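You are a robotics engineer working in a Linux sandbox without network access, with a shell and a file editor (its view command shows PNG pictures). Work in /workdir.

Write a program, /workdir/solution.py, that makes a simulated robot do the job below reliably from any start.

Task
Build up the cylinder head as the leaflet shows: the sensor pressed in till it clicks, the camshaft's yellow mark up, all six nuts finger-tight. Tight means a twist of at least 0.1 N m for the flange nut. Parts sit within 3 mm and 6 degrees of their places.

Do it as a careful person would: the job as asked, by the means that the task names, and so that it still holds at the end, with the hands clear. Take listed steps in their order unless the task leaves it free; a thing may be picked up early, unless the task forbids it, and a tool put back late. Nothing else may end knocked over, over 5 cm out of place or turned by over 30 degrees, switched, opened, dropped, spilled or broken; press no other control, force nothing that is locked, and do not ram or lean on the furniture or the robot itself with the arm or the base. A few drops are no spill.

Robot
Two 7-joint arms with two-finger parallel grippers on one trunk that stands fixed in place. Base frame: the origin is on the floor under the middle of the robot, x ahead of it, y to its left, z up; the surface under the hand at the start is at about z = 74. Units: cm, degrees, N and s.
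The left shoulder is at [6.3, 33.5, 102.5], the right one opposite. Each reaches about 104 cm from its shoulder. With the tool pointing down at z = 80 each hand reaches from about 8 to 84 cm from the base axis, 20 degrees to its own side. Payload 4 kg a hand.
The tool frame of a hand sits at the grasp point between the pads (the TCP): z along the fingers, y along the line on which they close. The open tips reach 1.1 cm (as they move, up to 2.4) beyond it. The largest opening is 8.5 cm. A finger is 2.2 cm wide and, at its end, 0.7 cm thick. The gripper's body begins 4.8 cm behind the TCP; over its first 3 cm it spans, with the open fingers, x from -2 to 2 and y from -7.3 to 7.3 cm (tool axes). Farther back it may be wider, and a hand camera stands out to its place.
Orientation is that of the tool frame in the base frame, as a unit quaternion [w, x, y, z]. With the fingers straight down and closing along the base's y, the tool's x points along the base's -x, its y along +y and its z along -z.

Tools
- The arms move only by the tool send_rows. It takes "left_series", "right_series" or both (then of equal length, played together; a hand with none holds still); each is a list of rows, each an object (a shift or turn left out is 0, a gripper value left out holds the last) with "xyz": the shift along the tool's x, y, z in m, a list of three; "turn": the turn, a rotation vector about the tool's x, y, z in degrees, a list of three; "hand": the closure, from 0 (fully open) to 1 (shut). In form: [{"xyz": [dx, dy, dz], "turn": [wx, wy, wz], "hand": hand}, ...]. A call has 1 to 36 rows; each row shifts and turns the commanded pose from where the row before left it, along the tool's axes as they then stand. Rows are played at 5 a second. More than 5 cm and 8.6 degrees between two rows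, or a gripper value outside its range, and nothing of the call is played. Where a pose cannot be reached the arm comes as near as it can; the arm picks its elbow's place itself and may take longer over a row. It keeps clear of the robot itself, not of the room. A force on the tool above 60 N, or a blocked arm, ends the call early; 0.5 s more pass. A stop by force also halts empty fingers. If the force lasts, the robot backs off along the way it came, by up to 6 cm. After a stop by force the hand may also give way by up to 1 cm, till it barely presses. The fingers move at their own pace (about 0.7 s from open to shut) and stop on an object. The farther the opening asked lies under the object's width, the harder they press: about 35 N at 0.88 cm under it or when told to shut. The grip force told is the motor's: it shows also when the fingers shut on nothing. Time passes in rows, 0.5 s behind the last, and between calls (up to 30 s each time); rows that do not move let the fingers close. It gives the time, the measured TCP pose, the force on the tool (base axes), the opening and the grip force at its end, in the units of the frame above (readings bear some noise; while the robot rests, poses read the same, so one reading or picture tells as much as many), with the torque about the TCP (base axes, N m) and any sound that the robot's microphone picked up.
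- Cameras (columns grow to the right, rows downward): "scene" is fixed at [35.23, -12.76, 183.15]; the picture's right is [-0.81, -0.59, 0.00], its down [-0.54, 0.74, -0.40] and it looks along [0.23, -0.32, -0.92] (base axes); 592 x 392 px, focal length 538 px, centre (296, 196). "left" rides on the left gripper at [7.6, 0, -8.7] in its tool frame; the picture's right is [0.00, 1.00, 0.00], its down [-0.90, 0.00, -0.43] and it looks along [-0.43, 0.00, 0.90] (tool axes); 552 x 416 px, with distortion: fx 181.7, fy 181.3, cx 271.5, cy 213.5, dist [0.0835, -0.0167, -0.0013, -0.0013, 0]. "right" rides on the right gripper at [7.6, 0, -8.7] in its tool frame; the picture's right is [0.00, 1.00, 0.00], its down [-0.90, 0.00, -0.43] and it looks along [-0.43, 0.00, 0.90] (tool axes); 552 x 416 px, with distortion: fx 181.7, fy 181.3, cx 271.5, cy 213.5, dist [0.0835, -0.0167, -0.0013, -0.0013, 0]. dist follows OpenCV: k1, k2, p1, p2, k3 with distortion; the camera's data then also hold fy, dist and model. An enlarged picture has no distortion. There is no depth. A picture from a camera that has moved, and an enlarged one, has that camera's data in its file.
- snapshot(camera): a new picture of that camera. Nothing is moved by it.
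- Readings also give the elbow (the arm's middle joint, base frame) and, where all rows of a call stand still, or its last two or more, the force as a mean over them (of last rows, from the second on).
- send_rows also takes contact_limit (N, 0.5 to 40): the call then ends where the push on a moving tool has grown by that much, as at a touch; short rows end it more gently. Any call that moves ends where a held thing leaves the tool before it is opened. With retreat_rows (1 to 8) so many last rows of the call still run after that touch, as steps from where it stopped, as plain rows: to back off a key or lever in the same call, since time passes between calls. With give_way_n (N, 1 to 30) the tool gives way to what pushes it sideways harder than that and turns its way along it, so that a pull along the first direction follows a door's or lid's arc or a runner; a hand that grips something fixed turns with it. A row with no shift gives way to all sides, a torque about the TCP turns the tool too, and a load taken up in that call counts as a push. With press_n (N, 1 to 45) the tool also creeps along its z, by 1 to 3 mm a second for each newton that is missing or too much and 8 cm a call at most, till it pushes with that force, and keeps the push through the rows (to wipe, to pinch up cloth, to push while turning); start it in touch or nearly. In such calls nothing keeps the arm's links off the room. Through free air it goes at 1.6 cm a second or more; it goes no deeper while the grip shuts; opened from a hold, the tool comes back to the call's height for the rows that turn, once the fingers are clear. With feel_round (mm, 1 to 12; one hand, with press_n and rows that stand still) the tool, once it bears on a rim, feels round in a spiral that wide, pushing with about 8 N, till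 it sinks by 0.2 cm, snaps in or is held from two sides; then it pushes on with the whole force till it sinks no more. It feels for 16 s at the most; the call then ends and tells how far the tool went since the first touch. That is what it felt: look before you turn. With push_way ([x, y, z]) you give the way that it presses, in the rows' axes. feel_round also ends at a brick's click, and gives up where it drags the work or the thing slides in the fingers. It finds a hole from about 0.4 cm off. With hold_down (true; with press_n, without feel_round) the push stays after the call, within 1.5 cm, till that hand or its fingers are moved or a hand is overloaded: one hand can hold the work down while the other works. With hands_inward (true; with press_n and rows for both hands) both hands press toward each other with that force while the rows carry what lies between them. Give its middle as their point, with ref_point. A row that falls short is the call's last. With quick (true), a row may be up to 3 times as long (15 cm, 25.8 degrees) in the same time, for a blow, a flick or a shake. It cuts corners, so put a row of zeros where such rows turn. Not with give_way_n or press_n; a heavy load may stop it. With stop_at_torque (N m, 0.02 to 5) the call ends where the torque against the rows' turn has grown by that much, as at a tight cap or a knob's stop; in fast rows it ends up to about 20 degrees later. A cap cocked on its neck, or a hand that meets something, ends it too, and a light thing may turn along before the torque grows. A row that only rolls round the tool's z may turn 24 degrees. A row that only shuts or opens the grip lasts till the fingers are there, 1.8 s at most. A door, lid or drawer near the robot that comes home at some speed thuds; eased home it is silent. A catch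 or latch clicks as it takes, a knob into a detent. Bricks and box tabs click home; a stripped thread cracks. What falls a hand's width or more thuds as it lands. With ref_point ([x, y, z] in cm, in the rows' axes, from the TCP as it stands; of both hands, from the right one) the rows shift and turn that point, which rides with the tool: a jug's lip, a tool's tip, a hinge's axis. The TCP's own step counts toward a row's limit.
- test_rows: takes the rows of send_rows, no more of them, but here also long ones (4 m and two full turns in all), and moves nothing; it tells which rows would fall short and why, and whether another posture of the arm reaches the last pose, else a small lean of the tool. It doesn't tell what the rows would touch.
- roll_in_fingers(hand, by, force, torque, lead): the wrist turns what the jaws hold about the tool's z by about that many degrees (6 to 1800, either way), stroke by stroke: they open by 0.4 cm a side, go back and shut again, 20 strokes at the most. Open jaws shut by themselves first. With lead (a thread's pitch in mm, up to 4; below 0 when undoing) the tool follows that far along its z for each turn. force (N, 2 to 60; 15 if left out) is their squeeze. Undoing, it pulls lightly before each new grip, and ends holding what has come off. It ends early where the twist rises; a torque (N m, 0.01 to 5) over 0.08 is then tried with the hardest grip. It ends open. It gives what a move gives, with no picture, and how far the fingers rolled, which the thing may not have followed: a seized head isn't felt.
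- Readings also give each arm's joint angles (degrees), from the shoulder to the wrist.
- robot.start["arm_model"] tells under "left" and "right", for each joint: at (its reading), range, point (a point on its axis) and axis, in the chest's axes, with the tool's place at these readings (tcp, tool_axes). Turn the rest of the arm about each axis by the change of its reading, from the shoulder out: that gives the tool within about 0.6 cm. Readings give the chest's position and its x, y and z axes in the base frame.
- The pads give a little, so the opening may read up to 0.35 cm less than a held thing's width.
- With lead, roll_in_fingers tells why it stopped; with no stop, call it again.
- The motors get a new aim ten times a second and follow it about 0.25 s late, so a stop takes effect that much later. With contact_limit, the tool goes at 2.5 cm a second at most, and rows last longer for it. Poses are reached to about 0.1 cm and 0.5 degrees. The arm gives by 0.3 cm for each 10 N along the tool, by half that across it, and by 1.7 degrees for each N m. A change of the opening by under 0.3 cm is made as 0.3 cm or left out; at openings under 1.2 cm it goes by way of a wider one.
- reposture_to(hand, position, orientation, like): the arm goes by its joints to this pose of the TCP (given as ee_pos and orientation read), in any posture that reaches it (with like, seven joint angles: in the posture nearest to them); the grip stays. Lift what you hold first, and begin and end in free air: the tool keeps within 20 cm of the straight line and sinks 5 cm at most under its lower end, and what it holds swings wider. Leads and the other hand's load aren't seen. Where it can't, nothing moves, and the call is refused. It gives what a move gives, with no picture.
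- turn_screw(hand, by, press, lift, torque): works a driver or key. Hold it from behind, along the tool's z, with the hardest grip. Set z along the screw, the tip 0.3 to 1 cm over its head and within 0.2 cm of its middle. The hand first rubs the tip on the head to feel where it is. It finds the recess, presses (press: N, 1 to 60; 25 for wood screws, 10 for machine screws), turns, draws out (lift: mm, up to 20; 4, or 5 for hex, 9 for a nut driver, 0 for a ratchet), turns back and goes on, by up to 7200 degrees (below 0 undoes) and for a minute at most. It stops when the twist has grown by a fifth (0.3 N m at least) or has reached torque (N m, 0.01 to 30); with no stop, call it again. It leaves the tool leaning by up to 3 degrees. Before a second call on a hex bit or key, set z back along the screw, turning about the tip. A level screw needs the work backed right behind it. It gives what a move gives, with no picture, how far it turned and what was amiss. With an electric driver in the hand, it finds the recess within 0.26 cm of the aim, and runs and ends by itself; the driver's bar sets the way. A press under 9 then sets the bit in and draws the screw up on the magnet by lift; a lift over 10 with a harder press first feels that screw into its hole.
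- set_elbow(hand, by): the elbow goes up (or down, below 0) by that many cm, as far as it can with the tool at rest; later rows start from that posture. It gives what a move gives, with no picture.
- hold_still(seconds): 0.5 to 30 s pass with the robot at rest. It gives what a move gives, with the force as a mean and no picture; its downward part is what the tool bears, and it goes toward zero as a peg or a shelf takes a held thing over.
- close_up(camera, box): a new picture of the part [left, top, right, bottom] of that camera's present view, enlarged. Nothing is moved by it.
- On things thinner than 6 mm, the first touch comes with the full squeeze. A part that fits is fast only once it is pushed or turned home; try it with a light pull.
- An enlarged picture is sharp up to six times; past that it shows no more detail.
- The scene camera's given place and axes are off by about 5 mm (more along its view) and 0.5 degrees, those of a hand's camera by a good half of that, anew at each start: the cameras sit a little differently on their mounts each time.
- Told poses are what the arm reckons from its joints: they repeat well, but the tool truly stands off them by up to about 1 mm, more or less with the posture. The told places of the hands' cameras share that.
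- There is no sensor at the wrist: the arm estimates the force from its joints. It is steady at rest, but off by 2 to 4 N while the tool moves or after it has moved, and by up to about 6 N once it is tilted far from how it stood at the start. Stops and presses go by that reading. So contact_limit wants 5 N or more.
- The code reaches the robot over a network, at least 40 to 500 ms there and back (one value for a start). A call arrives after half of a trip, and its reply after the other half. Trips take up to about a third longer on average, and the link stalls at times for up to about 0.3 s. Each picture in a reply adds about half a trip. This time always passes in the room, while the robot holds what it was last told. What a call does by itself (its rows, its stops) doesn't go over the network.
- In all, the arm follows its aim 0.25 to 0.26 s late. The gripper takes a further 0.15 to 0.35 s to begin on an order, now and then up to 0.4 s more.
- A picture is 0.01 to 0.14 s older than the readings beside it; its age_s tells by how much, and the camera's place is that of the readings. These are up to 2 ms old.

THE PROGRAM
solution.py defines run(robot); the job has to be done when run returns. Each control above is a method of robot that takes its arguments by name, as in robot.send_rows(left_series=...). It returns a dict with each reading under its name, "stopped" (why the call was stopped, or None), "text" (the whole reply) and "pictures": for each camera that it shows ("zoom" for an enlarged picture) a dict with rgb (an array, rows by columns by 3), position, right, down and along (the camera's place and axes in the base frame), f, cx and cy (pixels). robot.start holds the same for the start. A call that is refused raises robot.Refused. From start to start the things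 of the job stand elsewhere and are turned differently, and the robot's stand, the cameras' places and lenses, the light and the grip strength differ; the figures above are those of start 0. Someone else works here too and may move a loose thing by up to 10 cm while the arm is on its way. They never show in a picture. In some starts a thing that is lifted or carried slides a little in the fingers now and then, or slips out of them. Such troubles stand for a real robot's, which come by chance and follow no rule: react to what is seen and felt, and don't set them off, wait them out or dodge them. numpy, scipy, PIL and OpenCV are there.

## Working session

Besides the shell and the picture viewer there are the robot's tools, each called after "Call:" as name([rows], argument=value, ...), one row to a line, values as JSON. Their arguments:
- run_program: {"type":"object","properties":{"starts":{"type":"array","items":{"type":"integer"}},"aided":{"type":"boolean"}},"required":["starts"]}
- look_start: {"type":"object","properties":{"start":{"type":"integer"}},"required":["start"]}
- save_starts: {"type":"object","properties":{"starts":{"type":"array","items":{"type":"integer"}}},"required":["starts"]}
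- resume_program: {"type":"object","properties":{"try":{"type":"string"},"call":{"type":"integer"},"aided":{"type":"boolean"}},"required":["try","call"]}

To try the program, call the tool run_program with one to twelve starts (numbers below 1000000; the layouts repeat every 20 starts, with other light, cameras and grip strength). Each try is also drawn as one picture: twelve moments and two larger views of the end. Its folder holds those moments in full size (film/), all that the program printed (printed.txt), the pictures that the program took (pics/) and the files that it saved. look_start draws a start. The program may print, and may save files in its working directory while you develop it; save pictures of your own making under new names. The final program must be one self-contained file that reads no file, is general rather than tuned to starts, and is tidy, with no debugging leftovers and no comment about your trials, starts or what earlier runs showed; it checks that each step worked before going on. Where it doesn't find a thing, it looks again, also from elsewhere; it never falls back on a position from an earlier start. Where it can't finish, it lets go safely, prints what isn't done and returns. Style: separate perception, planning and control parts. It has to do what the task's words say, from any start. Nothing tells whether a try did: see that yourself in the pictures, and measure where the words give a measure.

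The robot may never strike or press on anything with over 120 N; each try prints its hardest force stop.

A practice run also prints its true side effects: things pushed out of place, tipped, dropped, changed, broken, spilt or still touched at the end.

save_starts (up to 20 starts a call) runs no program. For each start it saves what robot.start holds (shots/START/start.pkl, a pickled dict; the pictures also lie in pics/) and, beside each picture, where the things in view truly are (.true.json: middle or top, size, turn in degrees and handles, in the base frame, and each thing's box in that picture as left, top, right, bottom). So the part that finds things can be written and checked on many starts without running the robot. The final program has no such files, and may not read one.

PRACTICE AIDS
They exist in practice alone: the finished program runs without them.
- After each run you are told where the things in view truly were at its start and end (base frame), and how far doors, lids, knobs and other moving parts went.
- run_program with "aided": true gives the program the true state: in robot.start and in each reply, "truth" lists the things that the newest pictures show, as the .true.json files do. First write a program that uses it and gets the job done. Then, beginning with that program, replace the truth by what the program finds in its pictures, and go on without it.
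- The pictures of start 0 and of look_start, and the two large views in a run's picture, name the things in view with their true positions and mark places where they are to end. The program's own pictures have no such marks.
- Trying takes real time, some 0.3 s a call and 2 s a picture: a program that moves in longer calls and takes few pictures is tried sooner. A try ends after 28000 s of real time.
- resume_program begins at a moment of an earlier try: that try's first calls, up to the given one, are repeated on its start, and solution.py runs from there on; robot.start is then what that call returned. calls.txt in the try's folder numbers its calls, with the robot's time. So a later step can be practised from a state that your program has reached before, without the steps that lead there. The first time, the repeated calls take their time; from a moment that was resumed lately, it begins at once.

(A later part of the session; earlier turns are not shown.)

```bash
cd /workdir; cat src/20_pictures.py src/15_kinds.py
```

```text
# ======================================================================================
# Perception: pictures, colours and edges
# ======================================================================================

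# For each material some typical looks: their share, then the mean and the spread of
# log(red / green), log(green / blue) and log(brightness), each less that of the bare bench.
LOOKS = {
    "bench": [(0.80, 0.01, 0.01, -0.03, 0.04, 0.03, 0.13),
              (0.15, -0.08, -0.03, 0.16, 0.04, 0.03, 0.14),
              (0.05, -0.04, -0.03, -0.44, 0.06, 0.04, 0.22)],
    "wood": [(0.43, -0.31, 0.18, 0.59, 0.04, 0.04, 0.14),
             (0.38, -0.23, 0.25, 0.19, 0.04, 0.05, 0.25),
             (0.18, -0.10, 0.29, -0.46, 0.06, 0.11, 0.26)],
    "plate": [(0.51, -0.77, -0.36, -0.12, 0.06, 0.03, 0.19),
              (0.29, -0.64, -0.29, -0.01, 0.05, 0.03, 0.19),
              (0.20, -0.69, -0.31, -0.81, 0.06, 0.035, 0.33)],
    "alloy": [(0.74, -0.49, -0.14, 0.66, 0.04, 0.03, 0.27),
              (0.17, -0.41, -0.11, -0.12, 0.08, 0.05, 0.32),
              (0.08, -0.21, -0.01, -0.53, 0.09, 0.09, 0.48)],
    "steel": [(0.54, -0.46, -0.15, 0.58, 0.06, 0.04, 0.32),
              (0.31, -0.15, -0.06, -0.24, 0.08, 0.04, 0.19),
              (0.15, 0.06, 0.02, -0.64, 0.07, 0.04, 0.21)],
    "dark": [(0.43, -0.50, -0.21, -0.11, 0.05, 0.04, 0.38),
             (0.41, -0.39, -0.15, -0.83, 0.09, 0.04, 0.37),
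             (0.16, -0.15, -0.08, -1.15, 0.11, 0.07, 0.39)],
    "brass": [(0.44, -0.29, 0.76, 0.03, 0.06, 0.46, 0.29),
              (0.32, -0.15, 0.63, -0.60, 0.09, 0.30, 0.40),
              (0.24, -0.41, 0.26, 0.61, 0.06, 0.16, 0.27)],
    "blue": [(0.53, -0.97, -0.75, -0.19, 0.08, 0.04, 0.20),
             (0.47, -0.73, -0.63, -0.10, 0.12, 0.07, 0.37)],
    "paper": [(0.84, -0.49, -0.11, 0.82, 0.03, 0.03, 0.19),
              (0.16, -0.40, -0.12, -0.10, 0.26, 0.13, 0.30)],
}
BENCH, WOOD, PLATE, ALLOY, STEEL, DARK, BRASS, BLUE, PAPER, UNKNOWN = range(len(MATERIALS) + 1)
ANY_LOOK = -1.4             # the log density of a colour about which nothing is known
EDGE_BINS = 8
BEVEL = 0.02                # how far off its place an edge may appear


class View:
    """A picture without distortion, with the camera's pose and what stands in its way."""

    def __init__(self, picture, pose, screen=None):
        self.rgb, self.pose, self.screen = picture["rgb"], pose, screen
        self.focal = picture["f"]
        self.centre = np.array([picture["cx"], picture["cy"]]) - 0.5
        self.size = np.array(self.rgb.shape[1::-1])

    @property
    def eye(self):
        return self.pose[:3, 3]

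    def project(self, points):
        local = carry(inverse(self.pose), points)
        return local[..., :2] / np.maximum(local[..., 2:], 0.5) * self.focal + self.centre

    def rays(self, pixels):
        flat = (np.asarray(pixels, float) - self.centre) / self.focal
        return np.concatenate([flat, np.ones_like(flat[..., :1])], -1) @ self.pose[:3, :3].T

    def at_height(self, pixels, height):
        rays = self.rays(pixels)
        return self.eye + rays * (height - self.eye[2]) / np.minimum(rays[..., 2:], -0.05)

    def scale(self, point):
        """Pixels for each cm at that point."""
        return self.focal / max(carry(inverse(self.pose), point)[2], 0.5)

    def scale_at_height(self, height):
        return self.scale(self.at_height(self.size / 2, height))

    def holds(self, pixels, border=4):
        return np.all((pixels > border) & (pixels < self.size - 1 - border), -1)

    def paint(self, canvas, body, origin=(0, 0), zoom=1.0, value=None):
        """Draws the body's prisms, the far ones first, each with its material's number."""
        pixels = np.clip((self.project(body.corners) - origin + 0.5) * zoom - 0.5, -5000, 5000)
        pixels = np.int32(pixels * 16)
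        for index in np.argsort(-np.linalg.norm(body.corners.mean(1) - self.eye, axis=1)):
            cv2.fillConvexPoly(canvas, cv2.convexHull(pixels[index]),
                               int(body.materials[index] if value is None else value), cv2.LINE_8, 4)
        return canvas

    def mask(self, body, grow=0):
        mask = self.paint(np.zeros(self.size[::-1], np.uint8), body, value=1)
        return cv2.dilate(mask, disc(grow)) > 0

    @cached_property
    def blocked(self):
        return self.mask(self.screen, 6) if self.screen else np.zeros(self.size[::-1], bool)

    @cached_property
    def looks(self):
        """The log density of each pixel's colour under each material, and last under none."""
        logs = np.log(cv2.GaussianBlur(np.float32(self.rgb), (0, 0), 0.7) + 6)
        red, green, blue = cv2.split(logs)
        channels = np.array([red - green, green - blue, (red + green + blue) / 3])
        hue, warmth, light = some = channels[:, ::4, ::4]
        reddish = (hue > 0.35) & (hue > warmth + 0.18)
        bench = np.median(some[:, reddish], 1) if reddish.mean() > 0.03 else (0.55, 0.22, np.median(light) - 0.4)
        channels -= np.float32(bench)[:, None, None]
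        layers = []
        for material in MATERIALS:
            density = np.full(red.shape, 0.03 * np.exp(ANY_LOOK), np.float32)
            for share, *look in LOOKS[material]:
                misfit = sum(((value - mean) / spread) ** 2 for value, mean, spread
                             in zip(channels, look[:3], look[3:]))
                density += np.exp(-np.minimum(misfit, 40) / 2) * float(share / 15.75 / np.prod(look[3:]))
            layers.append(np.log(density))
        return np.array([*layers, np.full(red.shape, ANY_LOOK, np.float32)])

    @cached_property
    def bare(self):
        """Some of the pixels in the larger patches of the bench's colour."""
        alike = self.looks[BENCH] > np.delete(self.looks, [BENCH, STEEL], 0).max(0)
        patches = blobs(cv2.morphologyEx(np.uint8(alike), cv2.MORPH_OPEN, disc(3)), 1500)
        return np.vstack([np.zeros((0, 2), int), *(patch[::3] for patch in patches)])

    @cached_property
    def smooth(self):
        return cv2.GaussianBlur(np.sqrt(np.float32(self.rgb)), (0, 0), 0.8)

    @cached_property
    def slopes(self):
        """The gradient of the colour that changes most, and the weakest that counts as an edge."""
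        dx, dy = (cv2.Sobel(self.smooth, cv2.CV_32F, *order, scale=1 / 8) for order in ((1, 0), (0, 1)))
        strongest = np.argmax(dx ** 2 + dy ** 2, 2)[..., None]
        dx, dy = (np.take_along_axis(d, strongest, 2)[..., 0] for d in (dx, dy))
        return dx, dy, max(0.07, 3.2 * np.percentile(np.hypot(dx, dy), 30))

    @cached_property
    def edge_distances(self):
        """For each direction of an edge, how far the nearest such edge is from each pixel."""
        dx, dy, least = self.slopes
        edges = cv2.Canny(np.int16(dx * 1000), np.int16(dy * 1000), 800 * least, 1300 * least,
                          L2gradient=True) > 0
        rows, columns = np.nonzero(edges)
        bins = np.arctan2(dy[edges], dx[edges]) / np.pi * EDGE_BINS
        elsewhere = np.ones((EDGE_BINS, *edges.shape), np.uint8)
        elsewhere[:, rows, columns] = np.abs(wrapped(bins - np.arange(EDGE_BINS)[:, None], EDGE_BINS)) > 1.15
        return np.array([cv2.distanceTransform(layer, cv2.DIST_L2, 3) for layer in elsewhere])

    def edge_distance(self, columns, rows, normals):
        bins = np.int32(np.round(np.arctan2(normals[:, 1], normals[:, 0]) / np.pi * EDGE_BINS)) % EDGE_BINS
        width, height = np.int32(self.size)
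        columns, rows = np.int32(columns + 0.5).clip(0, width - 1), np.int32(rows + 0.5).clip(0, height - 1)
        return self.edge_distances.take((bins * height + rows) * width + columns)

    def nearest_edges(self, pixels, normals, reach):
        """How far along each normal the best edge lies, and how much it can be trusted."""
        steps = np.arange(-reach - 2, reach + 3)
        across = pixels[:, None] + steps[:, None] * normals[:, None]
        tangents = normals[:, None, ::-1] * [1, -1]
        profile = sum(cv2.remap(self.smooth, np.float32(across + side * tangents), None, cv2.INTER_LINEAR)
                      for side in (-1.2, 0, 1.2)) / 3
        slope = np.linalg.norm(profile[:, 2:] - profile[:, :-2], axis=2) / 2
        before, middle, after = slope[:, :-2], slope[:, 1:-1], slope[:, 2:]
        peaks = (middle >= before) & (middle > after) & (middle > self.slopes[2])
        merit = peaks * np.sqrt(middle) * np.exp(-(steps[2:-2] / reach) ** 2)
        best = np.arange(len(pixels)), merit.argmax(1)
        bend = np.minimum(before[best] - 2 * middle[best] + after[best], -1e-6)
        return (steps[2:-2][best[1]] + (before[best] - after[best]) / bend / 2,
                peaks[best] * np.minimum(middle[best] / 0.4, 1))


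@dataclass
class Fit:
    pose: np.ndarray
    support: float = 0.0    # the share of the visible outline that lies on edges
    samples: int = 0


def outline_in(view, outline):
    """Where the outline's samples are, in space and in the picture, and their normals there."""
    points, tangents = outline[:, :3], outline[:, 3:6]
    points = points + outline[:, 6:7] * unit(np.cross(tangents, points - view.eye))
    pixels = view.project(points)
    return points, pixels, unit(view.project(points + 0.01 * tangents) - pixels)[:, ::-1] * [1, -1]


def visible_outline(view, body, screens):
    """Which samples of the placed body's outline the view shows."""
    points, pixels, _ = outline_in(view, body.outline)
    back = unit(view.eye - points)
    shown = view.holds(pixels) & (np.abs(np.sum(back * body.outline[:, 3:6], 1)) < 0.97)
    for other, shrink in ((body, 0.02), *((screen, 0.0) for screen in screens if screen)):
        if not shown.any():
            break
        corners = view.project(other.corners)
        other = other.only(np.all((corners.max(1) > pixels[shown].min(0))
                                  & (corners.min(1) < pixels[shown].max(0)), 1))
        if len(other.planes):
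            enter, leave = other.crossings(points[shown], back[shown], shrink)
            shown[shown] = ~np.any(leave > np.maximum(enter, 0.05 + body.outline[shown, 7:]), 1)
    return shown


def fit_edges(view, body, pose, frame, spread, screen=None, coarse=True):
    """Moves the body so that its outline falls on the picture's edges.

    It is free to shift along and to turn about the frame's axes by about the six spreads. As its
    edges are bevelled, it may also look a little smaller or larger than it is.
    """
    centre = body.outline[:, :3].mean(0)
    spread = np.r_[spread, BEVEL / np.linalg.norm(body.outline[:, :3].std(0))]
    step, chance = np.zeros(7), np.random.default_rng(0)

    def posed():
        return frame @ nudge((step * spread)[:6]) @ inverse(frame) @ pose

    def linearised(shown):
        outline, middle = body.at(posed()).outline[shown], carry(posed(), centre)
        outline[:, :3] += step[6] * spread[6] * (outline[:, :3] - middle)
        outline[:, 6] *= 1 + step[6] * spread[6]
        points, pixels, normals = outline_in(view, outline)
        axes = frame[:3, :3].T
        motions = [*axes, *(np.radians(np.cross(axis, points - frame[:3, 3])) for axis in axes), points - middle]
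        flow = np.stack([view.project(points + 0.01 * motion) - pixels for motion in motions], -1)
        return pixels, normals, flow * 100 * spread

    for stage in ("coarse", "coarse", 3, 2, 2)[0 if coarse else 2:]:
        if stage != 2:
            shown = visible_outline(view, body.at(posed()), (view.screen, screen))
            if shown.sum() < 15:
                return Fit(pose)
            scale = view.scale(carry(posed(), body.outline[shown, :3].mean(0)))
        pixels, normals, flow = linearised(shown)
        if stage == "coarse":
            some = chance.permutation(len(pixels))[:250]
            step[:6] += best_guess(view, pixels[some], normals[some], flow[some, :, :6], step[:6], chance)
            continue
        offsets, trust = view.nearest_edges(pixels, normals, stage + int(scale / 50))
        rates, change = np.einsum("ni,nik->nk", normals, flow), np.zeros(7)
        for _ in range(6):
            weights = trust / (1 + ((rates @ change - offsets) / (0.3 * stage + scale / 200)) ** 2) ** 2
            change = np.linalg.solve(rates.T @ (rates * weights[:, None]) + np.eye(7),
                                     rates.T @ (weights * offsets) - step)
        step += change
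    pixels, normals, _ = linearised(shown)
    near = view.edge_distance(*pixels.T, normals) <= max(1.0, 0.035 * scale)
    return Fit(posed(), near.mean(), len(near))


def best_guess(view, pixels, normals, flow, step, chance):
    """The change, among random ones that narrow round by round, that best meets the edges."""
    mean, root = np.zeros(6), np.eye(6)
    for _ in range(7):
        guesses = mean + chance.standard_normal((300, 6)) @ root.T
        guesses[0] = mean
        slack = max(1.0, 0.4 * np.sqrt(np.mean((flow @ root) ** 2) * 6))
        distance = view.edge_distance(
            *(np.float32(pixels[:, axis] + guesses @ flow[:, axis].T) for axis in (0, 1)), normals)
        merit = np.mean(1 / (1 + (distance / slack) ** 2), 1) - 0.002 * np.sum((step + guesses) ** 2, 1)
        best = guesses[np.argsort(-merit)[:24]]
        mean, root = best.mean(0), np.linalg.cholesky(0.8 * np.cov(best.T) + 0.15 * root @ root.T)
    return best[0]


def gains_over(view, background):
    """How much better each material explains each pixel than the background that is expected.

    The last layer tells how far the background fails to explain it. Where nothing is
    expected, all layers are zero.
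    """
    expected = np.full(background.shape, -np.inf, np.float32)
    for material in (BENCH, WOOD, PLATE):
        near = cv2.dilate(np.uint8(background == material), disc(2)) > 0
        np.maximum(expected, view.looks[material], out=expected, where=near)
    gains = np.clip(view.looks - np.maximum(expected, ANY_LOOK), -1.8, 3)
    gains[UNKNOWN] = np.clip(ANY_LOOK - expected, 0, 3)
    gains[STEEL] = np.maximum(gains[STEEL], -0.3)                   # it mirrors the background
    gains[WOOD] = np.maximum(gains[WOOD], gains[UNKNOWN] - 3)       # other things may lie on it
    return gains * (background != UNKNOWN)


def match_colours(view, gains, body, poses, reach, detail=30):
    """Slides the body, in each of the poses, over the picture by up to reach cm.

    It gives the best place of each as (score, pose), the best first. The score counts the
    colour gain inside the body, less what is unexplained just round it, in cm2.
    """
    middle = carry(poses[0], body.points).mean(0)
    scale, centre = view.scale(middle), view.project(middle)
    half = max(np.abs(view.project(carry(pose, body.points)) - centre).max() for pose in poses)
    zoom = min(1.0, detail / 2 / half)
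    inner, slide = int(half * zoom) + 4, int(np.ceil(reach * scale * zoom))
    origin = centre + 0.5 - (inner + 0.5) / zoom
    layers = [*np.unique(body.materials), UNKNOWN]
    corner, finer = centre - (inner + slide + 0.25) / zoom, 2 * (2 * (inner + slide) + 1)
    window = np.array([cv2.resize(
        cv2.warpAffine(gains[layer], np.c_[np.eye(2) / zoom / 2, corner], (finer, finer),
                       flags=cv2.INTER_LINEAR | cv2.WARP_INVERSE_MAP),
        None, fx=0.5, fy=0.5, interpolation=cv2.INTER_AREA) for layer in layers])
    templates = []
    for pose in poses:
        labels = view.paint(np.full((2 * inner + 1,) * 2, UNKNOWN, np.uint8), body.at(pose), origin, zoom)
        template = np.float32(labels == np.array(layers)[:, None, None])
        template[-1] = -0.5 * (cv2.erode(template[-1], disc(1)) - cv2.erode(template[-1], disc(3)))
        templates.append(template)
    shape = (fft.next_fast_len(finer // 2, True),) * 2
    spectra = fft.rfft2(window, shape) * fft.rfft2(templates, shape).conj()
    found = []
    for pose, scores in zip(poses, fft.irfft2(spectra.sum(1), shape)[:, :2 * slide + 1, :2 * slide + 1]):
        _, score, _, place = cv2.minMaxLoc(scores)
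        offset = view.at_height(centre + (np.array(place) - slide) / zoom, middle[2]) - middle
        found.append((score / (scale * zoom) ** 2, moved(pose, offset)))
    return sorted(found, key=lambda match: -match[0])


def blobs(mask, least):
    """The pixels (column, row) of each patch of the mask with at least that many, largest first."""
    count, labels, stats, _ = cv2.connectedComponentsWithStats(np.uint8(mask))
    order = sorted(range(1, count), key=lambda index: -stats[index, cv2.CC_STAT_AREA])
    return [np.argwhere(labels == index)[:, ::-1] for index in order
            if stats[index, cv2.CC_STAT_AREA] >= least]


def true_mount(picture, mount):
    """The camera's pose on the tool, from a picture of the open fingers; None if they are not made out."""
    marks, view, fit = gripper_marks(), View(picture, mount), Fit(np.eye(4))
    for ahead in (0, -0.6, 0.6, -1.2, 1.2):
        pose = shift(*ahead * mount[:3, 2])
        for size in (1.0, 0.5, 0.3):
            trial = fit_edges(view, marks, pose, mount, size * np.array([0.3, 0.3, 0.3, 0.5, 0.5, 0.5]))
            pose, fit = trial.pose, max(fit, trial, key=lambda fit: fit.support)
    return inverse(fit.pose) @ mount if fit.support > 0.7 else None


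# --- What the program knows about each kind of thing.

@dataclass
class Pinch:
    """Two opposite faces of a part. The frame lies midway, with its y across them."""
    frame: np.ndarray
    width: float
    half: tuple             # how far the faces reach along the frame's x and z
    sweep: float = 360.0    # the leans about its y that differ from each other


@dataclass(eq=False)
class Kind:
    name: str
    body: Body
    middle: tuple           # centre of mass
    turns: int              # into how many equal steps a turn about its z leaves it alike
    rests: list             # the ways in which it can lie on a flat top, each with its like turns
    pinches: tuple = ()
    play: float = 0.7       # how far the fingers have to open to be free of it
    mass: float = 0.0       # kg, where it matters

    @cached_property
    def skin(self):
        return self.body.skin(0.5)

    @cached_property
    def radius(self):
        return np.linalg.norm(self.skin - self.middle, axis=1).max()

    def laid(self, rest, yaw, spot):
        """Its pose when it lies in that way, with its middle over the spot."""
        pose = turn(Z, yaw) @ rest @ shift(*-np.array(self.middle))
        return moved(pose, np.add(spot, [0, 0, -carry(pose, self.body.points)[:, 2].min()]))


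UPRIGHT, OVERTURNED, ON_SIDE, ENDWAYS = np.eye(4), turn(Y, 180), turn(Y, 90), turn(X, 90)
ANY_TURN = 16

ADJUSTER = Kind("lash adjuster", adjuster_body(), (0, 0, 1.7), ANY_TURN,
                [(UPRIGHT, ANY_TURN), (ON_SIDE, 1)],
                [Pinch(shift(z=1.5), 1.2, (0, 1.35), 181), Pinch(shift(z=3.16), 0.9, (0, 0.26), 181),
                 Pinch(shift(z=1.85) @ ENDWAYS, 3.5, (0.2, 0.2), 20)])
FOLLOWER = Kind("roller follower", follower_body(), (0, -0.1, 0.65), 1,
                [(UPRIGHT, 1), (ON_SIDE, 1), (turn(Y, -90), 1), (OVERTURNED @ turn(X, -7), 1)],
                [Pinch(shift(z=0.6) @ turn(Z, 90), 1.4, (2.9, 0.6)), Pinch(shift(z=0.4), 5.86, (0.7, 0.4)),
                 Pinch(shift(z=0.86) @ ENDWAYS, 1.72, (0.46, 0))])
SENSOR = Kind("sensor", sensor_body(), (0, 0, 1.0), ANY_TURN,
              [(UPRIGHT, ANY_TURN), (ON_SIDE, 1)],
              [Pinch(shift(z=1.25), 1.87, (0, 1.2), 181), Pinch(shift(z=0.97) @ ENDWAYS, 5.18, (0.4, 0.4), 20)])
CAMSHAFT = Kind("camshaft", camshaft_body(), (-2.5, 0, 0), 1, [(UPRIGHT, 1)], play=2.0, mass=0.7)
CAP = Kind("bearing cap", cap_body(), (0, 0, 1.0), 2, [(UPRIGHT, 2), (ON_SIDE, 1), (OVERTURNED, 2)],
           [Pinch(shift(z=0.9) @ turn(Z, 90), 1.8, (3.3, 0.9), 181), Pinch(shift(z=0.9), 6.6, (0.9, 0.9), 181)])
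NUT = Kind("flange nut", nut_body(), (0, 0, 0.5), 6, [(UPRIGHT, 6), (OVERTURNED, 6), (turn(X, -101), 1)],
           [Pinch(shift(z=0.65), 1.3, (0.35, 0.45), 181), Pinch(shift(z=0.1) @ turn(Z, 90), 1.69, (0.1, 0.1), 181)])
SMALL_KINDS = (ADJUSTER, FOLLOWER, SENSOR, CAP, NUT)

HEAD = Kind("cylinder head", head_body(), (0, 0, 0), 1, [(UPRIGHT, 1)])
LEAFLET = Kind("leaflet", leaflet_body(), (0, 0, 0), 1, [(UPRIGHT, 1)])
TRAY = Kind("tray", tray_body(), (0, 0, 0), 1, [(UPRIGHT, 1)])
REST = Kind("camshaft rest", rest_body(), (0, 0, 0), 2, [(UPRIGHT, 2)])
BLOCK = Kind("block", block_body(), (0, 0, 0), 4, [(UPRIGHT, 4)])
WOODEN_KINDS = (TRAY, REST, BLOCK)


@dataclass(eq=False)
class Thing:
    kind: Kind
    pose: np.ndarray
    support: float = 1.0    # the share of its outline that the last picture bore out
    samples: int = 0        # how much of its outline that picture showed
    sight: tuple = (0, 0, -1)       # the direction in which it was seen

    @property
    def evidence(self):
        """How much more of its outline lay on edges than chance would have it."""
        return self.samples * (self.support - 0.35)

    @property
    def body(self):
        return self.kind.body.at(self.pose)

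    @property
    def middle(self):
        return carry(self.pose, self.kind.middle)

    @property
    def skin(self):
        return carry(self.pose, self.kind.skin)
```

```bash
cd /workdir; cat src/33_holds.py; cat drops.py; cat dv.py; cat hook.py
```

```text
# ======================================================================================
# Planning: holds, and the transfers that bring a part to its seat
# ======================================================================================

HOVER = 4.0                 # from how high the tool comes straight down
MOST_LEAN, MOST_TILT = 62, 40
GOOD_GAP, LEAST_GAP = 0.2, -0.08    # between the fingers and what lies under them
REGRASP_COST, MOST_COST = 2.0, 12.0
DEPTHS = np.array([0.34, 0.48, 0.65, 0.9, 1.2, 1.6, 2.0, 2.5])
LEANS = np.union1d(np.arange(0, 360, 15), np.add.outer(range(0, 360, 90), (7.5, 82.5)))
FLIPS = (UPRIGHT, turn(Z, 180))
HAND = join(PALM, WRIST)
HAND_SKINS = {0.8: HAND.skin(2.0), 0.1: HAND.skin(0.9)}     # for a wide and for a narrow margin round it
GRIPPER_SKIN = join(HAND, fingers(0), fingers(4), fingers(FULL_OPENING)).skin(2.0)
cost_of = itemgetter(0)


@dataclass(eq=False)
class Seat:
    """A place for a part. It may be let go as much as `drop` above it."""
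    kind: Kind
    pose: np.ndarray
    drop: float = 0.0
    entry: float = 0.0      # how far above the seat the part first meets what guides it
    thing: Thing = None     # the part that sits in it
    fast: bool = False      # whether that part has been pressed or screwed home


@dataclass
class Holds:
    """The ways to hold a kind of part: the tool's poses in its frame, the widths and the costs."""
    tools: np.ndarray
    widths: np.ndarray
    costs: np.ndarray


@dataclass
class Transfer:
    side: str
    thing: Thing
    seat: Seat
    pick: np.ndarray        # the tool's pose where it takes the part
    goal: np.ndarray        # the part's pose where it is let go
    width: float
    cost: float


@dataclass
class Shove:
    side: str
    thing: Thing
    start: np.ndarray       # the tool's pose beside the part
    push: np.ndarray


@lru_cache
def finger_rooms(opening, wider):
    """Ever more room for the fingers on their way from an opening to a wider one.

    Each step is (points that cover a part of them, the margin beside these, the cost of no more room).
    """
    bodies = [fingers(each) for each in np.minimum(np.linspace(opening, opening + wider, 2 + int(wider)), FULL_OPENING)]
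    is_tip = np.arange(12) % 6 < 2
    tips, links = join(*(body.only(is_tip) for body in bodies)), join(bodies[0].only(~is_tip), bodies[-1].only(~is_tip))
    corners, tips, links = np.unique(tips.points, axis=0), tips.skin(0.6), links.skin(1.1)
    return ((corners, 0.1, np.inf), (tips, 0.1, np.inf), (links, 0.3, 4.0), (links, 0.6, 2.5), (tips, 0.3, 0.8),
            (tips, 0.7, 0.25), (np.vstack([corners, links[::2]]), 1.2, 0.0))


def pinch_holds(kind, pinch, lean):
    """The holds on one pair of faces at one lean, as (tool pose in the part's frame, width, cost)."""
    frame = pinch.frame @ turn(Y, lean)
    grid = np.meshgrid(*(np.linspace(-half, half, 1 + int(half / 0.04)) for half in pinch.half))
    face = carry(turn(Y, -lean), np.c_[grid[0].ravel(), np.zeros(grid[0].size), grid[1].ravel()])[:, ::2]
    skin, middle = carry(inverse(frame), kind.skin), carry(inverse(frame), kind.middle)[::2]
    proud = skin[np.abs(skin[:, 1]) > pinch.width / 2 + 0.05]
    downs = np.array([-(rest @ turn(Z, spin) @ frame)[2, :3] for rest, _ in kind.rests for spin in (0, 180)[:kind.turns]])
    downs = downs[(downs[:, 2] > 0.45) & (np.abs(downs[:, 1]) < 0.01)]
    sparse, tip = skin[::1 + len(skin) // 80], fingertip(pinch.width)
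    for slide in np.arange(-2.0, 2.1, 0.5):
        beside = np.abs(face[:, 0] - slide) < PAD_HALF_WIDTH - 0.05
        if beside.sum() < 3:
            continue
        deepest = proud[np.abs(proud[:, 0] - slide) < PAD_HALF_WIDTH + 0.1, 2].min(initial=np.inf) - 0.1
        grazing = ((skin @ downs.T).max(0) - 0.09 - slide * downs[:, 0] - PAD_HALF_WIDTH * np.abs(downs[:, 0])) / downs[:, 2]
        for depth in np.union1d(face[beside, 1].min() + DEPTHS, grazing.round(2)):
            touch = face[beside & (face[:, 1] < depth - 0.05) & (face[:, 1] > depth - PAD_LENGTH)]
            if depth > deepest or len(touch) < 3:
                continue
            inset = np.minimum(PAD_HALF_WIDTH - np.abs(touch[:, 0] - slide), depth - touch[:, 1]).max()
            spread, lever = np.sqrt(12 * touch.var(0).sum()), np.linalg.norm(touch.mean(0) - middle)
            tool = shift(slide, 0, depth - tip)
            if inset < 0.3 or spread < 0.25 or HAND.contains(carry(inverse(tool), sparse), 0.6).any():
                continue
            yield (frame @ tool, round(pinch.width, 1),
                   0.5 / spread + 0.3 / inset + 0.04 * kind.radius * lever + 0.1 * abs(slide) + 0.1 * pinch.width)


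def shaft_holds(width=1.9):
    """The holds on the camshaft. The pads only just fit between two cams, which then keep it from swivelling."""
    for x, depth, lean, spin in product(both(5.25), (0.8, 1.2), (-2.5, 0, 2.5), np.arange(0, 360, 3.75)):
        tool = shift(x) @ turn(X, spin) @ turn(Y, lean) @ shift(z=depth - fingertip(width))
        yield tool, width, 0.3 * abs(x - CAMSHAFT.middle[0]) + 0.8 / depth + 0.6 * abs(lean)


@lru_cache
def holds_on(kind):
    """All holds on a kind of part, in pairs: the second of each has the camera on the other side."""
    found = shaft_holds() if kind is CAMSHAFT else (
        hold for pinch in kind.pinches for lean in LEANS[LEANS < pinch.sweep] for hold in pinch_holds(kind, pinch, lean))
    pairs = [(tool @ flip, width, cost) for tool, width, cost in found for flip in FLIPS]
    return Holds(*map(np.array, zip(*pairs)))


def way_in(tools):
    """The direction from which the fingers slide over a part: from above, as far as the pads allow."""
    across = tools[..., :3, 1]
    return unit(Z - across * across[..., 2:])


def raised(poses, offsets):
    poses = poses.copy()
    poses[..., :3, 3] += offsets
    return poses


def cramping(relief, tools, rooms, drop):
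    """For each tool pose the cost of the fingers' tight room, and how far it must be raised."""
    costs, rises = np.full(len(tools), np.inf), np.zeros(len(tools))
    tilted, backed = np.abs(tools[:, 2, 1]) > 0.05, raised(tools, 2 * way_in(tools))
    alive, gaps = np.arange(len(tools)), np.full(len(tools), GOOD_GAP)
    for skin, margin, cost in rooms:
        tops, aside = relief.widened(margin), tilted[alive]
        gaps = np.minimum(gaps, tops.clearance(tools[alive], skin))
        gaps[aside] = np.minimum(gaps[aside], tops.clearance(backed[alive[aside]], skin))
        alive, gaps = alive[gaps + drop > LEAST_GAP], gaps[gaps + drop > LEAST_GAP]
        rise = np.minimum(GOOD_GAP - gaps, drop)
        total = cost + rise + 2 * (GOOD_GAP - gaps - rise) + 30 * np.maximum(0.05 - gaps - rise, 0)
        better = total < costs[alive]
        costs[alive[better]], rises[alive[better]] = total[better], rise[better]
    return costs, rises


class Planner:
    """Chooses how to take a part and where to put it, for the scene as it is now."""

    def __init__(self, scene, reaches, failures):
        self.scene, self.reaches, self.failures = scene, reaches, failures
        self.relief = scene.relief()
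        self.accesses = {}

    def rate(self, tools, widths, place, mass=0.0, margin=0.8):
        """For each arm the costs of tool poses at a place, and the poses, raised as far as they must be."""
        lean = np.degrees(np.arccos(np.clip(-tools[..., 2, 2], -1, 1)))
        tilt = np.degrees(np.arcsin(np.minimum(np.abs(tools[..., 2, 1]), 1)))
        costs = 0.6 * (lean / 45) ** 2 + 0.3 * (tilt / 15) ** 2
        fine = (lean < MOST_LEAN) & (tilt < MOST_TILT)
        strains = np.full((len(self.reaches), *fine.shape), np.inf)
        for strain, reach in zip(strains, self.reaches.values()):
            strain[fine] = np.max([reach.laden(mass).strain(raised(tools[fine], rise * Z)) for rise in (0, 1.5)], 0)
        fine = np.isfinite(strains).any(0)
        drop = getattr(place, "drop", 0.0)
        fine[fine] = self.relief.widened(margin).clearance(tools[fine], HAND_SKINS[margin]) > 0.5 - drop
        near, rises = self.scene.relief_around(place.kind, place.pose), np.zeros(fine.shape)
        for width in np.unique(widths):
            some = fine & (widths == width)
            alike = np.c_[tools[some][:, :3, 2:].reshape(-1, 6), np.abs(tools[some][:, :3, 1])].round(3)
            _, first, index = np.unique(alike, axis=0, return_index=True, return_inverse=True)
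            cramp, rise = cramping(near, tools[some][first], finger_rooms(width, place.kind.play), drop)
            costs[some], rises[some] = costs[some] + cramp[index.ravel()], rise[index.ravel()]
        for failed in self.failures:
            costs += 1.5 * ((np.linalg.norm(tools[..., :3, 3] - failed[:3, 3], axis=-1) < 0.8)
                            & (np.einsum("...ij,ij->...", tools[..., :3, :3], failed[:3, :3]) > 2.85))
        return dict(zip(self.reaches, np.where(fine, costs, np.inf) + strains)), raised(tools, rises[..., None] * Z)

    def ways_at(self, place, holds):
        """For each arm and each hold on a part in a place: the least cost, with the tool's pose."""
        turns = 24 if place.kind is NUT and getattr(place, "entry", 0) else place.kind.turns
        likes = np.array([place.pose @ turn(Z, angle) for angle in np.arange(0, 360, 360 / turns)])
        costs, tools = self.rate(likes[:, None] @ holds.tools, holds.widths, place, place.kind.mass)
        best = {side: (cost.argmin(0), np.arange(len(holds.costs))) for side, cost in costs.items()}
        return {side: (costs[side][index], tools[index]) for side, index in best.items()}

    def access(self, place):
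        """What each hold (columns) costs each arm (rows) at a place."""
        if place not in self.accesses:
            ways = self.ways_at(place, holds_on(place.kind))
            self.accesses[place] = np.float32([costs for costs, _ in ways.values()])
        return self.accesses[place]

    def taking_cost(self, thing):
        return (holds_on(thing.kind).costs + self.access(thing)).min()

    def transfer_costs(self, thing, seat, usual):
        """What it costs each arm to bring the thing into the seat with each hold; `usual` is the arm at hand."""
        return (holds_on(thing.kind).costs + self.access(thing) + self.access(seat)
                + [[0.4 * (side != usual)] for side in self.reaches] + 8 * max(GOOD_SUPPORT - thing.support, 0))

    def transfer(self, thing, seat, usual, cost):
        """The cheapest way to bring the thing into the seat with one hold."""
        holds = holds_on(thing.kind)
        arm, hold = divmod(self.transfer_costs(thing, seat, usual).argmin(), len(holds.costs))
        side = list(self.reaches)[arm]
        pick, put = (self.ways_at(place, holds)[side][1][hold] for place in (thing, seat))
        return Transfer(side, thing, seat, pick, put @ inverse(pick) @ thing.pose, holds.widths[hold], cost)

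    def free_spots(self, kind, count=6):
        """Flat and roomy places, near the head and the robot, where a part may be set down."""
        heights = self.relief.heights
        points = self.relief.points(np.indices(heights.shape)[::-1].reshape(2, -1).T).reshape(*heights.shape, 3)
        points[..., 2] = heights
        flat = cv2.morphologyEx(heights, cv2.MORPH_GRADIENT, disc(1)) < 0.05
        flat &= (heights < self.scene.level + 1) & (self.scene.inland(points) > 1)
        room = cv2.distanceTransform(np.uint8(flat), cv2.DIST_L2, 5) * self.relief.cell - kind.radius
        far = np.min([np.linalg.norm((points - reach.shoulder)[..., :2], axis=-1) for reach in self.reaches.values()], 0)
        merit = (np.minimum(room, 4) - 0.2 * np.maximum(far - 62, 0)
                 - 0.05 * np.linalg.norm(points - self.scene.head.middle, axis=-1))
        merit[room < 0.6] = -np.inf
        for _ in range(count):
            best = np.unravel_index(merit.argmax(), merit.shape)
            if np.isfinite(merit[best]):
                yield points[best]
                merit[np.linalg.norm(points - points[best], axis=-1) < 10] = -np.inf

    def stops(self, kind, rests):
        """Places where a part may be set down, to be taken anew."""
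        if kind is CAMSHAFT:
            saddles = [Seat(kind, self.scene.head.pose @ shift(z=CAM_AXIS) @ turn(X, roll), entry=4.5)
                       for roll in (-30, -22.5, -15, -7.5, 7.5, 15, 22.5, 30)]
            return saddles + [Seat(kind, rest.pose @ shift(z=REST_AXIS) @ turn(Z, yaw) @ turn(X, roll), entry=2.0)
                              for rest in self.scene.fixtures if rest.kind is REST
                              for yaw in (0, 180) for roll in range(0, 360, 15)]
        drop = {NUT: 1.5, CAP: 0.6, FOLLOWER: 0.6}.get(kind, 0.0)
        return [Seat(kind, kind.laid(rest, yaw, spot), drop) for spot in self.free_spots(kind)
                for rest, like in rests for yaw in range(0, 360 // like, 30)]

    def onward_costs(self, seats, stops):
        """For each stop, the cost of all the transfers that lead from there to a seat."""
        putting, taking = (np.array([self.access(place) for place in places])
                           for places in ((*seats, *stops), [Thing(stop.kind, stop.pose) for stop in stops]))
        onward = np.float32([0] * len(seats) + [np.inf] * len(stops))
        for _ in range(8):
            rest_of_way = np.float32(holds_on(seats[0].kind).costs) + (putting + onward[:, None, None]).min(0)
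            onward[len(seats):] = REGRASP_COST + (taking + rest_of_way).min((1, 2))
        return onward[len(seats):]

    def next_transfer(self, things, seats, usual):
        """The transfer that best begins to bring one of the things into one of the seats, or None."""
        def cheapest(places, onward_costs):
            return min(((self.transfer_costs(thing, place, usual).min() + onward, thing, place) for thing in things
                        for place, onward in zip(places, onward_costs)), key=cost_of, default=(np.inf,))

        kind, best = seats[0].kind, cheapest(seats, np.zeros(len(seats)))
        for rests, good_enough in ((kind.rests[:1], 5.5), (kind.rests, 9.0)):
            if best[0] > good_enough and any(np.isfinite(self.taking_cost(thing)) for thing in things):
                stops = self.stops(kind, rests)
                best = min(best, cheapest(stops, self.onward_costs(seats, stops)), key=cost_of)
        return self.transfer(*best[1:], usual, best[0]) if np.isfinite(best[0]) else None

    def shove(self, thing):
        """How to push a part that cannot be taken to where it can; None if there is no way."""
        kind, offsets, axes = thing.kind, thing.skin - thing.middle, pose_of(self.scene.head.pose[:3, :3])
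        near, options = self.scene.relief_around(kind, thing.pose), [(np.inf, None)]
        tools = np.array([axes @ turn(Z, bearing) @ turn(Y, 180 - lean) @ turn(Z, roll) @ shift(z=-fingertip(0))
                          for lean in (0, 6, 12, 20, 30, 45) for bearing in np.arange(0, 360, 22.5 if lean else 360)
                          for roll in np.arange(0, 360, 22.5)])
< truncated lines 269-291 >
...ld by one end, over the bench to where it can be lifted; or None."""
        near, options = self.scene.relief_around(CAMSHAFT, shaft.pose), [(np.inf, None)]
        for (held, other_end), angle in product(((-10.5, 11.0), (10.5, -13.6)), np.outer((5, 8, 12, 18, 26), (1, -1)).flat):
            pivot = shift(*carry(shaft.pose, other_end * X))
            motions = np.array([pivot @ turn(Z, part * angle) @ inverse(pivot) for part in np.linspace(0, 1, 5)])
            landing = Thing(CAMSHAFT, motions[-1] @ shaft.pose)
            if (near.clearance(motions[1:] @ shaft.pose, CAMSHAFT.skin).min() < -0.45
                    or self.scene.inland(carry(landing.pose, 1.3 * held * X)) < 1):
                continue
            tools = np.array([shaft.pose @ shift(held) @ turn(X, spin) @ turn(Y, lean) @ shift(z=0.7 - fingertip(width)) @ flip
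                              for spin in np.arange(0, 360, 7.5) for lean in (-10, 0, 10) for flip in FLIPS])
            for side, costs in self.rate(motions[:, None] @ tools, width, shaft)[0].items():
                cost = costs.max(0).min() + self.taking_cost(landing) + 0.05 * abs(angle)
                options.append((cost, Transfer(side, shaft, None, tools[costs.max(0).argmin()], landing.pose, width, cost)))
        return min(options, key=cost_of)[1]

    def resting_place(self, side, load, width, seats):
        """The best seat, or else the best stop, for a part that is held as it is: (seat, goal), or None."""
        held, best = Holds(inverse(load.pose)[None], np.array([round(width, 1)]), np.zeros(1)), (np.inf, None)
        for handicap, rests in ((0, None), (3, load.kind.rests[:1]), (6, load.kind.rests)):
            if best[0] > handicap:
                for place in self.stops(load.kind, rests) if rests else seats:
                    (cost,), (tool,) = self.ways_at(place, held)[side]
                    best = min(best, (cost + handicap, (place, tool @ load.pose)), key=cost_of)
        return best[1]

    def upright_tool(self, thing, depth, width, yaws):
        """The arm and the tool's pose that best bring the fingertips, straight from above, so far up the thing."""
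        point, options = carry(thing.pose, depth * Z), []
        for side, reach in self.reaches.items():
            tools = np.array([reach.leaned_in(pointing_down(point + (fingertip(width) + HOVER) * Z, yaw)) for yaw in yaws])
            tools[:, :3, 3] = point - fingertip(width) * tools[:, :3, 2]
            costs = self.rate(tools, width, thing)[0][side] + angle_between(tools[:, :3, 2], -Z)
            options.append((costs.min(), side, tools[costs.argmin()]))
        cost, side, tool = min(options, key=cost_of)
        return (side, tool) if np.isfinite(cost) else None

    def widest_opening(self, transfer):
        """How far the fingers may stand open as they come down on the part."""
        kind = transfer.thing.kind
        near = self.scene.relief_around(kind, transfer.thing.pose)
        for play in (kind.play + 1.3, kind.play + 0.6):
            if cramping(near, transfer.pick[None], finger_rooms(transfer.width, play), 0)[0][0] < 1.5:
                return min(transfer.width + play, FULL_OPENING)
        return transfer.width + kind.play
import sys; sys.path.insert(0,'/workdir'); import hook
from hook import *
def go(robot):
    f=Fitter(robot); f.survey(); steps=seats_in(f.scene.head.pose); sc=f.scene
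    f.search([s for st in steps for s in st]); rng=np.random.default_rng(int(abs(sc.head.pose[1,3])*1000))
    def shots():
        for x in (-5.5,5.5):
            p=carry(sc.head.pose,(x,0,7)); f.overlook(p,22); f.arm.view(p,30)
        say('TRUTH',[(t['name'][-6:],H(t['centre']),t['tilt']) for t in S['truth'] if abs(H(t['centre'])[0])<17 and abs(H(t['centre'])[1])<9])
    shots()
    for i in rng.permutation([0,1,5,5,4,0,1])[:6]:
        try:
            t=f.choose(steps[i])
            if t.seat not in steps[i]: continue
            f.take(t); a=f.arm; goal=moved(t.goal,carry(sc.head.pose,(rng.uniform(-11,11),rng.uniform(-5,5),16.5))-t.goal[:3,3])
            f.travel(goal@inverse(a.load.pose)); say('DROP',nm(a.load.kind),H(goal[:3,3])); f.let_go(2); shots()
        except Trouble: f.back_off()
def run(robot): hook.main(robot,go)
"""dev helpers on top of lib"""
import json,glob,pickle,time,sys
from lib import *
from PIL import Image
from mont import mont
def pic(f):
    c=json.load(open(f[:-4]+'.json')); c['rgb']=np.array(Image.open(f).convert('RGB')); return c
def told(c):
    U,_,V=np.linalg.svd(np.array([c['right'],c['down'],c['along']]).T); return pose_of(U@V,c['position'])
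def vw(run,n,e=np.zeros(6),screen=None):
    c=pic(glob.glob(f'/workdir/runs/{run}*/pics/{n:03d}_*.png')[0]); return View(c,told(c)@nudge(e),screen)
eR=np.array([-0.015,-0.072,-0.407,-0.026,0.172,0.167])
H3=moved(turn(Z,-89.95),[65.99,1.565,74.0])
def over(v,bodies,s=1,screens=(),gamma=.7,r=.7):
    im=cv2.resize((255*(v.rgb/255.)**gamma).astype(np.uint8),None,fx=s,fy=s,interpolation=cv2.INTER_CUBIC)
    for b in bodies:
        sh=visible_outline(v,b,(v.screen,*screens))
        if not sh.any(): continue
        _,px,n=outline_in(v,b.outline[sh]); d=v.edge_distance(*px.T,n)
        for u,k in zip(px,d): cv2.circle(im,tuple((((u+.5)*s-.5)*16).astype(int)),int(16*r),(0,255,0) if k<=1.5 else (255,0,255),-1,cv2.LINE_AA,4)
    return im
def crop(im,c,r): 
    c=np.int32(c); return np.pad(im,((r,r),(r,r),(0,0)))[c[1]:c[1]+2*r,c[0]:c[0]+2*r]
LOGS={3:'014_start3',**{s:f'015_start{s}' for s in (20,36,26,32,37,38,27)}}
def logof(s): return pickle.load(open(f'/workdir/runs/{LOGS[s]}/log.pkl','rb'))
def lv(e,mount=None,screen=True):
    m=e['mount'] if mount is None else mount
    return View(dict(rgb=e['rgb'],f=e['f'],cx=e['c'][0],cy=e['c'][1]),e['pose']@m,join(fingers(e['w']),PALM).at(e['pose']) if screen else None)

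def pe(e): return dict(rgb=e['rgb'],f=e['f'],cx=e['c'][0],cy=e['c'][1])
KINDS={k.name:k for k in (*SMALL_KINDS,CAMSHAFT,HEAD,LEAFLET,*WOODEN_KINDS)}
def rundir(r): return sorted(glob.glob(f'/workdir/runs/{r}'))[0]
def views(r,lo=0,hi=9999):
    import os
    if os.path.isdir(rundir(r)+'/views'): return [dict(pickle.load(open(f,'rb')),dir=rundir(r)) for f in sorted(glob.glob(rundir(r)+'/views/*.pkl')) if lo<=int(f[-8:-4])<=hi]
    f=open(rundir(r)+'/views.pkl','rb'); out=[]
    try:
        while 1: e=pickle.load(f); e['dir']=rundir(r); out.append(e)
    except EOFError: return out
from functools import lru_cache
@lru_cache
def picmap(d):
    ns=[int(l.split()[0]) for l in open(d+'/calls.txt') if 'close_up' in l or 'snapshot' in l]
    fs=sorted([f for f in glob.glob(d+'/pics/*.png') if '/000_' not in f],key=lambda f:int(f.split('/')[-1].split('_')[0]))
    return dict(zip(ns,fs))
def V(e):
    e=dict(e)
    e['rgb']=cv2.imdecode(e['png'],1) if 'png' in e else np.array(Image.open(picmap(e['dir'])[e['n']]).convert('RGB'))
    return lv(e)
def thing(t): return Thing(KINDS[t[0]],t[1],t[2])
def scene_of(d):
    sc=Scene(Thing(HEAD,d['head'])); sc.fixtures+=[thing(t) for t in d['fixtures'][1:]]; sc.loose=[thing(t) for t in d['loose']]; sc.fitted=[thing(t) for t in d['fitted']]
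    sc.bench=d['bench']; sc.clutter=[prism('dark',c[0,:4,:2],74,98) for c in d['clutter']]; sc.lay_ground(); return sc
"""dev: logging hooks round lib (log.txt, views.pkl in the run folder)"""
import os
os.environ['OMP_NUM_THREADS']=os.environ['OPENBLAS_NUM_THREADS']='1'
import sys,time,pickle,traceback,inspect
import numpy as np, lib
from lib import *
cv2.setNumThreads(1)
np.set_printoptions(suppress=True,linewidth=200)
S=dict(n=0,t=0,f=None,truth=None)
LOG=open('log.txt','w',buffering=1); os.makedirs('views',exist_ok=True)
def say(*a): print(f"[{S['n']:4d} {S['t']:6.1f}]",*a,file=LOG)
def H(p):
    sc=S['f'] and S['f'].scene
    return (carry(inverse(sc.head.pose),p) if sc else np.asarray(p)).round(2).tolist()
def R(x): return np.round(x,2).tolist()
def lean(T): return round(float(angle_between(T[:3,2],-Z)))
def nm(k): return k.name.split()[-1]
def TH(t): return f"{nm(t.kind)}{H(t.middle)} up{np.round(t.pose[2,:3],2).tolist()} s{t.support:.2f}"
class Proxy:
    def __init__(s,r): s.r=r; s.start=r.start; s.Refused=r.Refused
    def __getattr__(s,name):
        def call(**kw):
            r=getattr(s.r,name)(**kw); S['n']+=1; S['t']=r.get('t',S['t']); S['truth']=r.get('truth')
            ex={k:v for k,v in r.items() if not k.startswith(('left_','right_','chest','left joints','right joints','stopped')) and k not in('text','t','pictures','truth')}
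            if name not in('close_up','snapshot'):
                h=kw.get('hand') or ('left' if 'left_series' in kw else 'right'); opt={k:v for k,v in kw.items() if 'series' not in k}
                JT.append((h,r[h+'_ee_pos'],r[h+'_orientation'],r[h+'_joint angles'],r[h+'_elbow'])); ex.pop('stops so far',0); opt.pop('push_way',0)
                if (opt and 'contact_limit' not in opt) or ex or r.get('stopped') or VERB: say('   .',name[:9],h[0],len(kw.get(h+'_series',[])),opt or '',H(r[h+'_ee_pos']),'F',r[h+'_ft_force'],'w',r[h+'_width'],(r.get('stopped') or '')[:60],ex or '')
            return r
        return call
VERB=False; JT=[]
def wrap(obj,name,after=None,before=None):
    if not hasattr(obj,name): return
    f=getattr(obj,name)
    def g(*a,**k):
        if before: before(*a,**k)
        try: r=f(*a,**k)
        except Trouble as e:
            if not getattr(e,'said',0): say('TROUBLE',name,e); e.said=1
            raise
        if after: after(r,*a,**k)
        return r
    setattr(obj,name,g)
def things(L): return [(t.kind.name,t.pose.copy(),t.support) for t in L]
def keep(v,a,*_,**__):
    sc=S['f'].scene; fr=[x.function for x in inspect.stack()[2:9] if x.function!='g']
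    pickle.dump(dict(n=S['n'],png=cv2.imencode('.png',v.rgb)[1],tag=fr,side=a.side,pose=a.pose,mount=a.mount,w=a.opening,f=v.focal,c=v.centre+.5,load=a.load and things([a.load])[0],truth=S['truth'],
        scene=sc and dict(head=sc.head.pose,fixtures=things(sc.fixtures),loose=things(sc.loose),fitted=things(sc.fitted),bench=sc.bench,clutter=[c.corners for c in sc.clutter])),open(f"views/{S['n']:04d}.pkl",'wb'))
wrap(Arm,'view',keep)
wrap(Fitter,'__init__',lambda r,f,*a:S.update(f=f))
def surveyed(r,f):
    from collections import Counter
    say('SURVEY',R(f.scene.head.pose[:3,3]),round(heading(f.scene.head.pose[:3,0]),2),dict(Counter(nm(t.kind) for t in f.scene.things())),'clutter',[H(c.points.mean(0)) for c in f.scene.clutter],'cal',[a.mount is not a.told_mount for a in f.arms.values()],'cpu',round(time.process_time()))
    sc=f.scene; pickle.dump(dict(head=sc.head.pose,fixtures=things(sc.fixtures),loose=things(sc.loose),fitted=[],bench=sc.bench,clutter=[c.corners for c in sc.clutter]),open('scene.pkl','wb'))
wrap(Fitter,'take',lambda r,f,t:say('  held w',R(f.arm.opening),'F',f.arm.read('ft_force'),'M',f.arm.read('ft_torque')),
     lambda f,t:say('TAKE',t.side[0],TH(t.thing),'cost',R(t.cost),'w',t.width,'lean',lean(t.pick),lean(t.goal@inverse(t.thing.pose)@t.pick),'hold',R((inverse(t.pick)@t.thing.pose)[:3,3]),'->',H(t.goal[:3,3])))
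def tr_near(p,kind):
    L=[t for t in S['truth'] or [] if t['name']==kind.name and 'centre' in t]
    return min(L,key=lambda t:np.linalg.norm(t['centre']-p)) if L else None
def held(r,v,tool,load):
    t,slid=r; b=t.kind.body.points; c=carry(t.pose,(b.min(0)+b.max(0))/2); T=tr_near(carry(tool,c),t.kind); ex=''
    if T is not None:
        d=carry(inverse(tool),T['centre'])-c
        if np.linalg.norm(d)<3: ex=f"true-fit {R(d)} tilt {T['tilt']}"
    say('  inhand',"SLID" if slid else '','s',R(t.support),R(np.r_[t.middle-load.middle,step_between(np.eye(4),t.pose@inverse(load.pose))[3:]]),ex)
wrap(lib,'held_pose',held)
wrap(lib,'lying_pose',lambda r,v,sc,t:say('  lying',None if r is None else R(np.r_[sc.head.pose[:3,:3].T@(carry(r,t.kind.middle)-t.middle),step_between(t.pose,r)[3:]]),'s',R(S['fit'].support),S['fit'].samples))
wrap(lib,'fit_edges',lambda r,*a,**k:S.update(fit=r))
wrap(lib,'head_near',lambda r,v,sc,p,*a:say('  head s',R(r.support),r.samples,R(step_between(moved(sc.head.pose,p-sc.head.pose[:3,3]),r.pose@inverse(sc.head.pose)@moved(sc.head.pose,p-sc.head.pose[:3,3])))))
wrap(Arm,'correct',lambda r,a,v,e:say('  offset',a.side[0],R(S['f'].scene.head.pose[:3,:3].T@a.offset)))
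wrap(lib,'seated_pose',lambda r,v,sc,t,*a:say('  seated s',R(r.support),R(np.r_[sc.head.pose[:3,:3].T@(r.middle-t.middle),step_between(t.pose,r.pose)[3:]])))
wrap(Fitter,'lower',lambda r,f,p,g:say('  lower',r,f.arm.load and R(np.r_[f.scene.head.pose[:3,:3].T@((f.arm.pose@f.arm.load.pose)[:3,3]-g[:3,3])])))
wrap(Fitter,'put',lambda r,f,p,g,s:say('  PUT',nm(r.kind),'seat' if r in s else 'stop',H(r.pose[:3,3])))
wrap(Fitter,'sweep',lambda r,f,p:say('  swept',H(p)[:2],len(r[1])))
def searched(r,f,seats,*a):
    if not a: surveyed(r,f)
    else: say('  searched',len(r),'lacks',f.scene.lacks(seats),[TH(t) for t in f.scene.loose if np.linalg.norm((t.middle-a[0])[:2])<10])
wrap(Fitter,'search',searched)
wrap(Scene,'observe',lambda r,sc,v,k,t=None:t and say('  looked',TH(t),'=>',[TH(x) for x in sc.loose if np.linalg.norm(x.middle-t.middle)<3]))
wrap(Fitter,'shove',lambda r,f,s:say('  shoved',TH(s.thing)),lambda f,s:say('SHOVE',s.side[0],TH(s.thing),'from',H(s.start[:3,3]),'lean',lean(s.start),R(f.scene.head.pose[:3,:3].T@s.push)))
wrap(Fitter,'haul',lambda r,f,t:say('  hauled',TH(t.thing),'F',f.arm.read('ft_force')),lambda f,t:say('HAUL',t.side[0],TH(t.thing),'cost',R(t.cost),'at',H(t.pick[:3,3]),'lean',lean(t.pick),'->',H(t.goal[:3,3])))
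for n in('grasp','cross','travel','choose','survey','build','press','screw_down','secure','inspect','look_at','come_down_on','place_for_load'): wrap(Fitter,n)
wrap(Fitter,'back_off',lambda r,f:say('  backed off',H(f.arm.pose[:3,3]),'load',bool(f.arm.load)))
def main(robot,fn=None):
    t=time.time(); pickle.dump(robot.start,open('start.pkl','wb'))
    try: (fn or lib.run)(Proxy(robot))
    except Exception as e: say(traceback.format_exc()); print('EXC',repr(e))
    pickle.dump(JT,open('joints.pkl','wb'))
    say('END real',round(time.time()-t),'cpu',round(time.process_time()))
def resumed(robot,run,n):
    """a Fitter with the state that the run had at its last view before call n"""
    import dv,os,types
    L=[e for e in dv.views(run) if e['n']<=n+1]; d=dv.rundir(run)
    st=pickle.load(open(d+'/start.pkl' if os.path.exists(d+'/start.pkl') else f"/workdir/shots/{int(d.split('start')[-1])}/start.pkl",'rb'))
    now=robot.start; robot.start=st; f=Fitter(robot); S['n']=n
    for side,a in f.arms.items():
        a.note(now); m=[e['mount'] for e in L if e['side']==side]
        if m: a.mount=m[-1]
    e=L[-1]; f.arm=f.arms[e['side']]; f.scene=dv.scene_of(e['scene']); f.arm.load=e['load'] and dv.thing(e['load'])
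    return f
def truth(name,near=None):
    L=[t for t in S['truth'] or [] if name in t['name']]
    return [{k:t[k] for k in('centre','yaw','tilt','foot_top_z')} for t in L if near is None or np.linalg.norm(np.subtract(t['centre'],near))<4]
```

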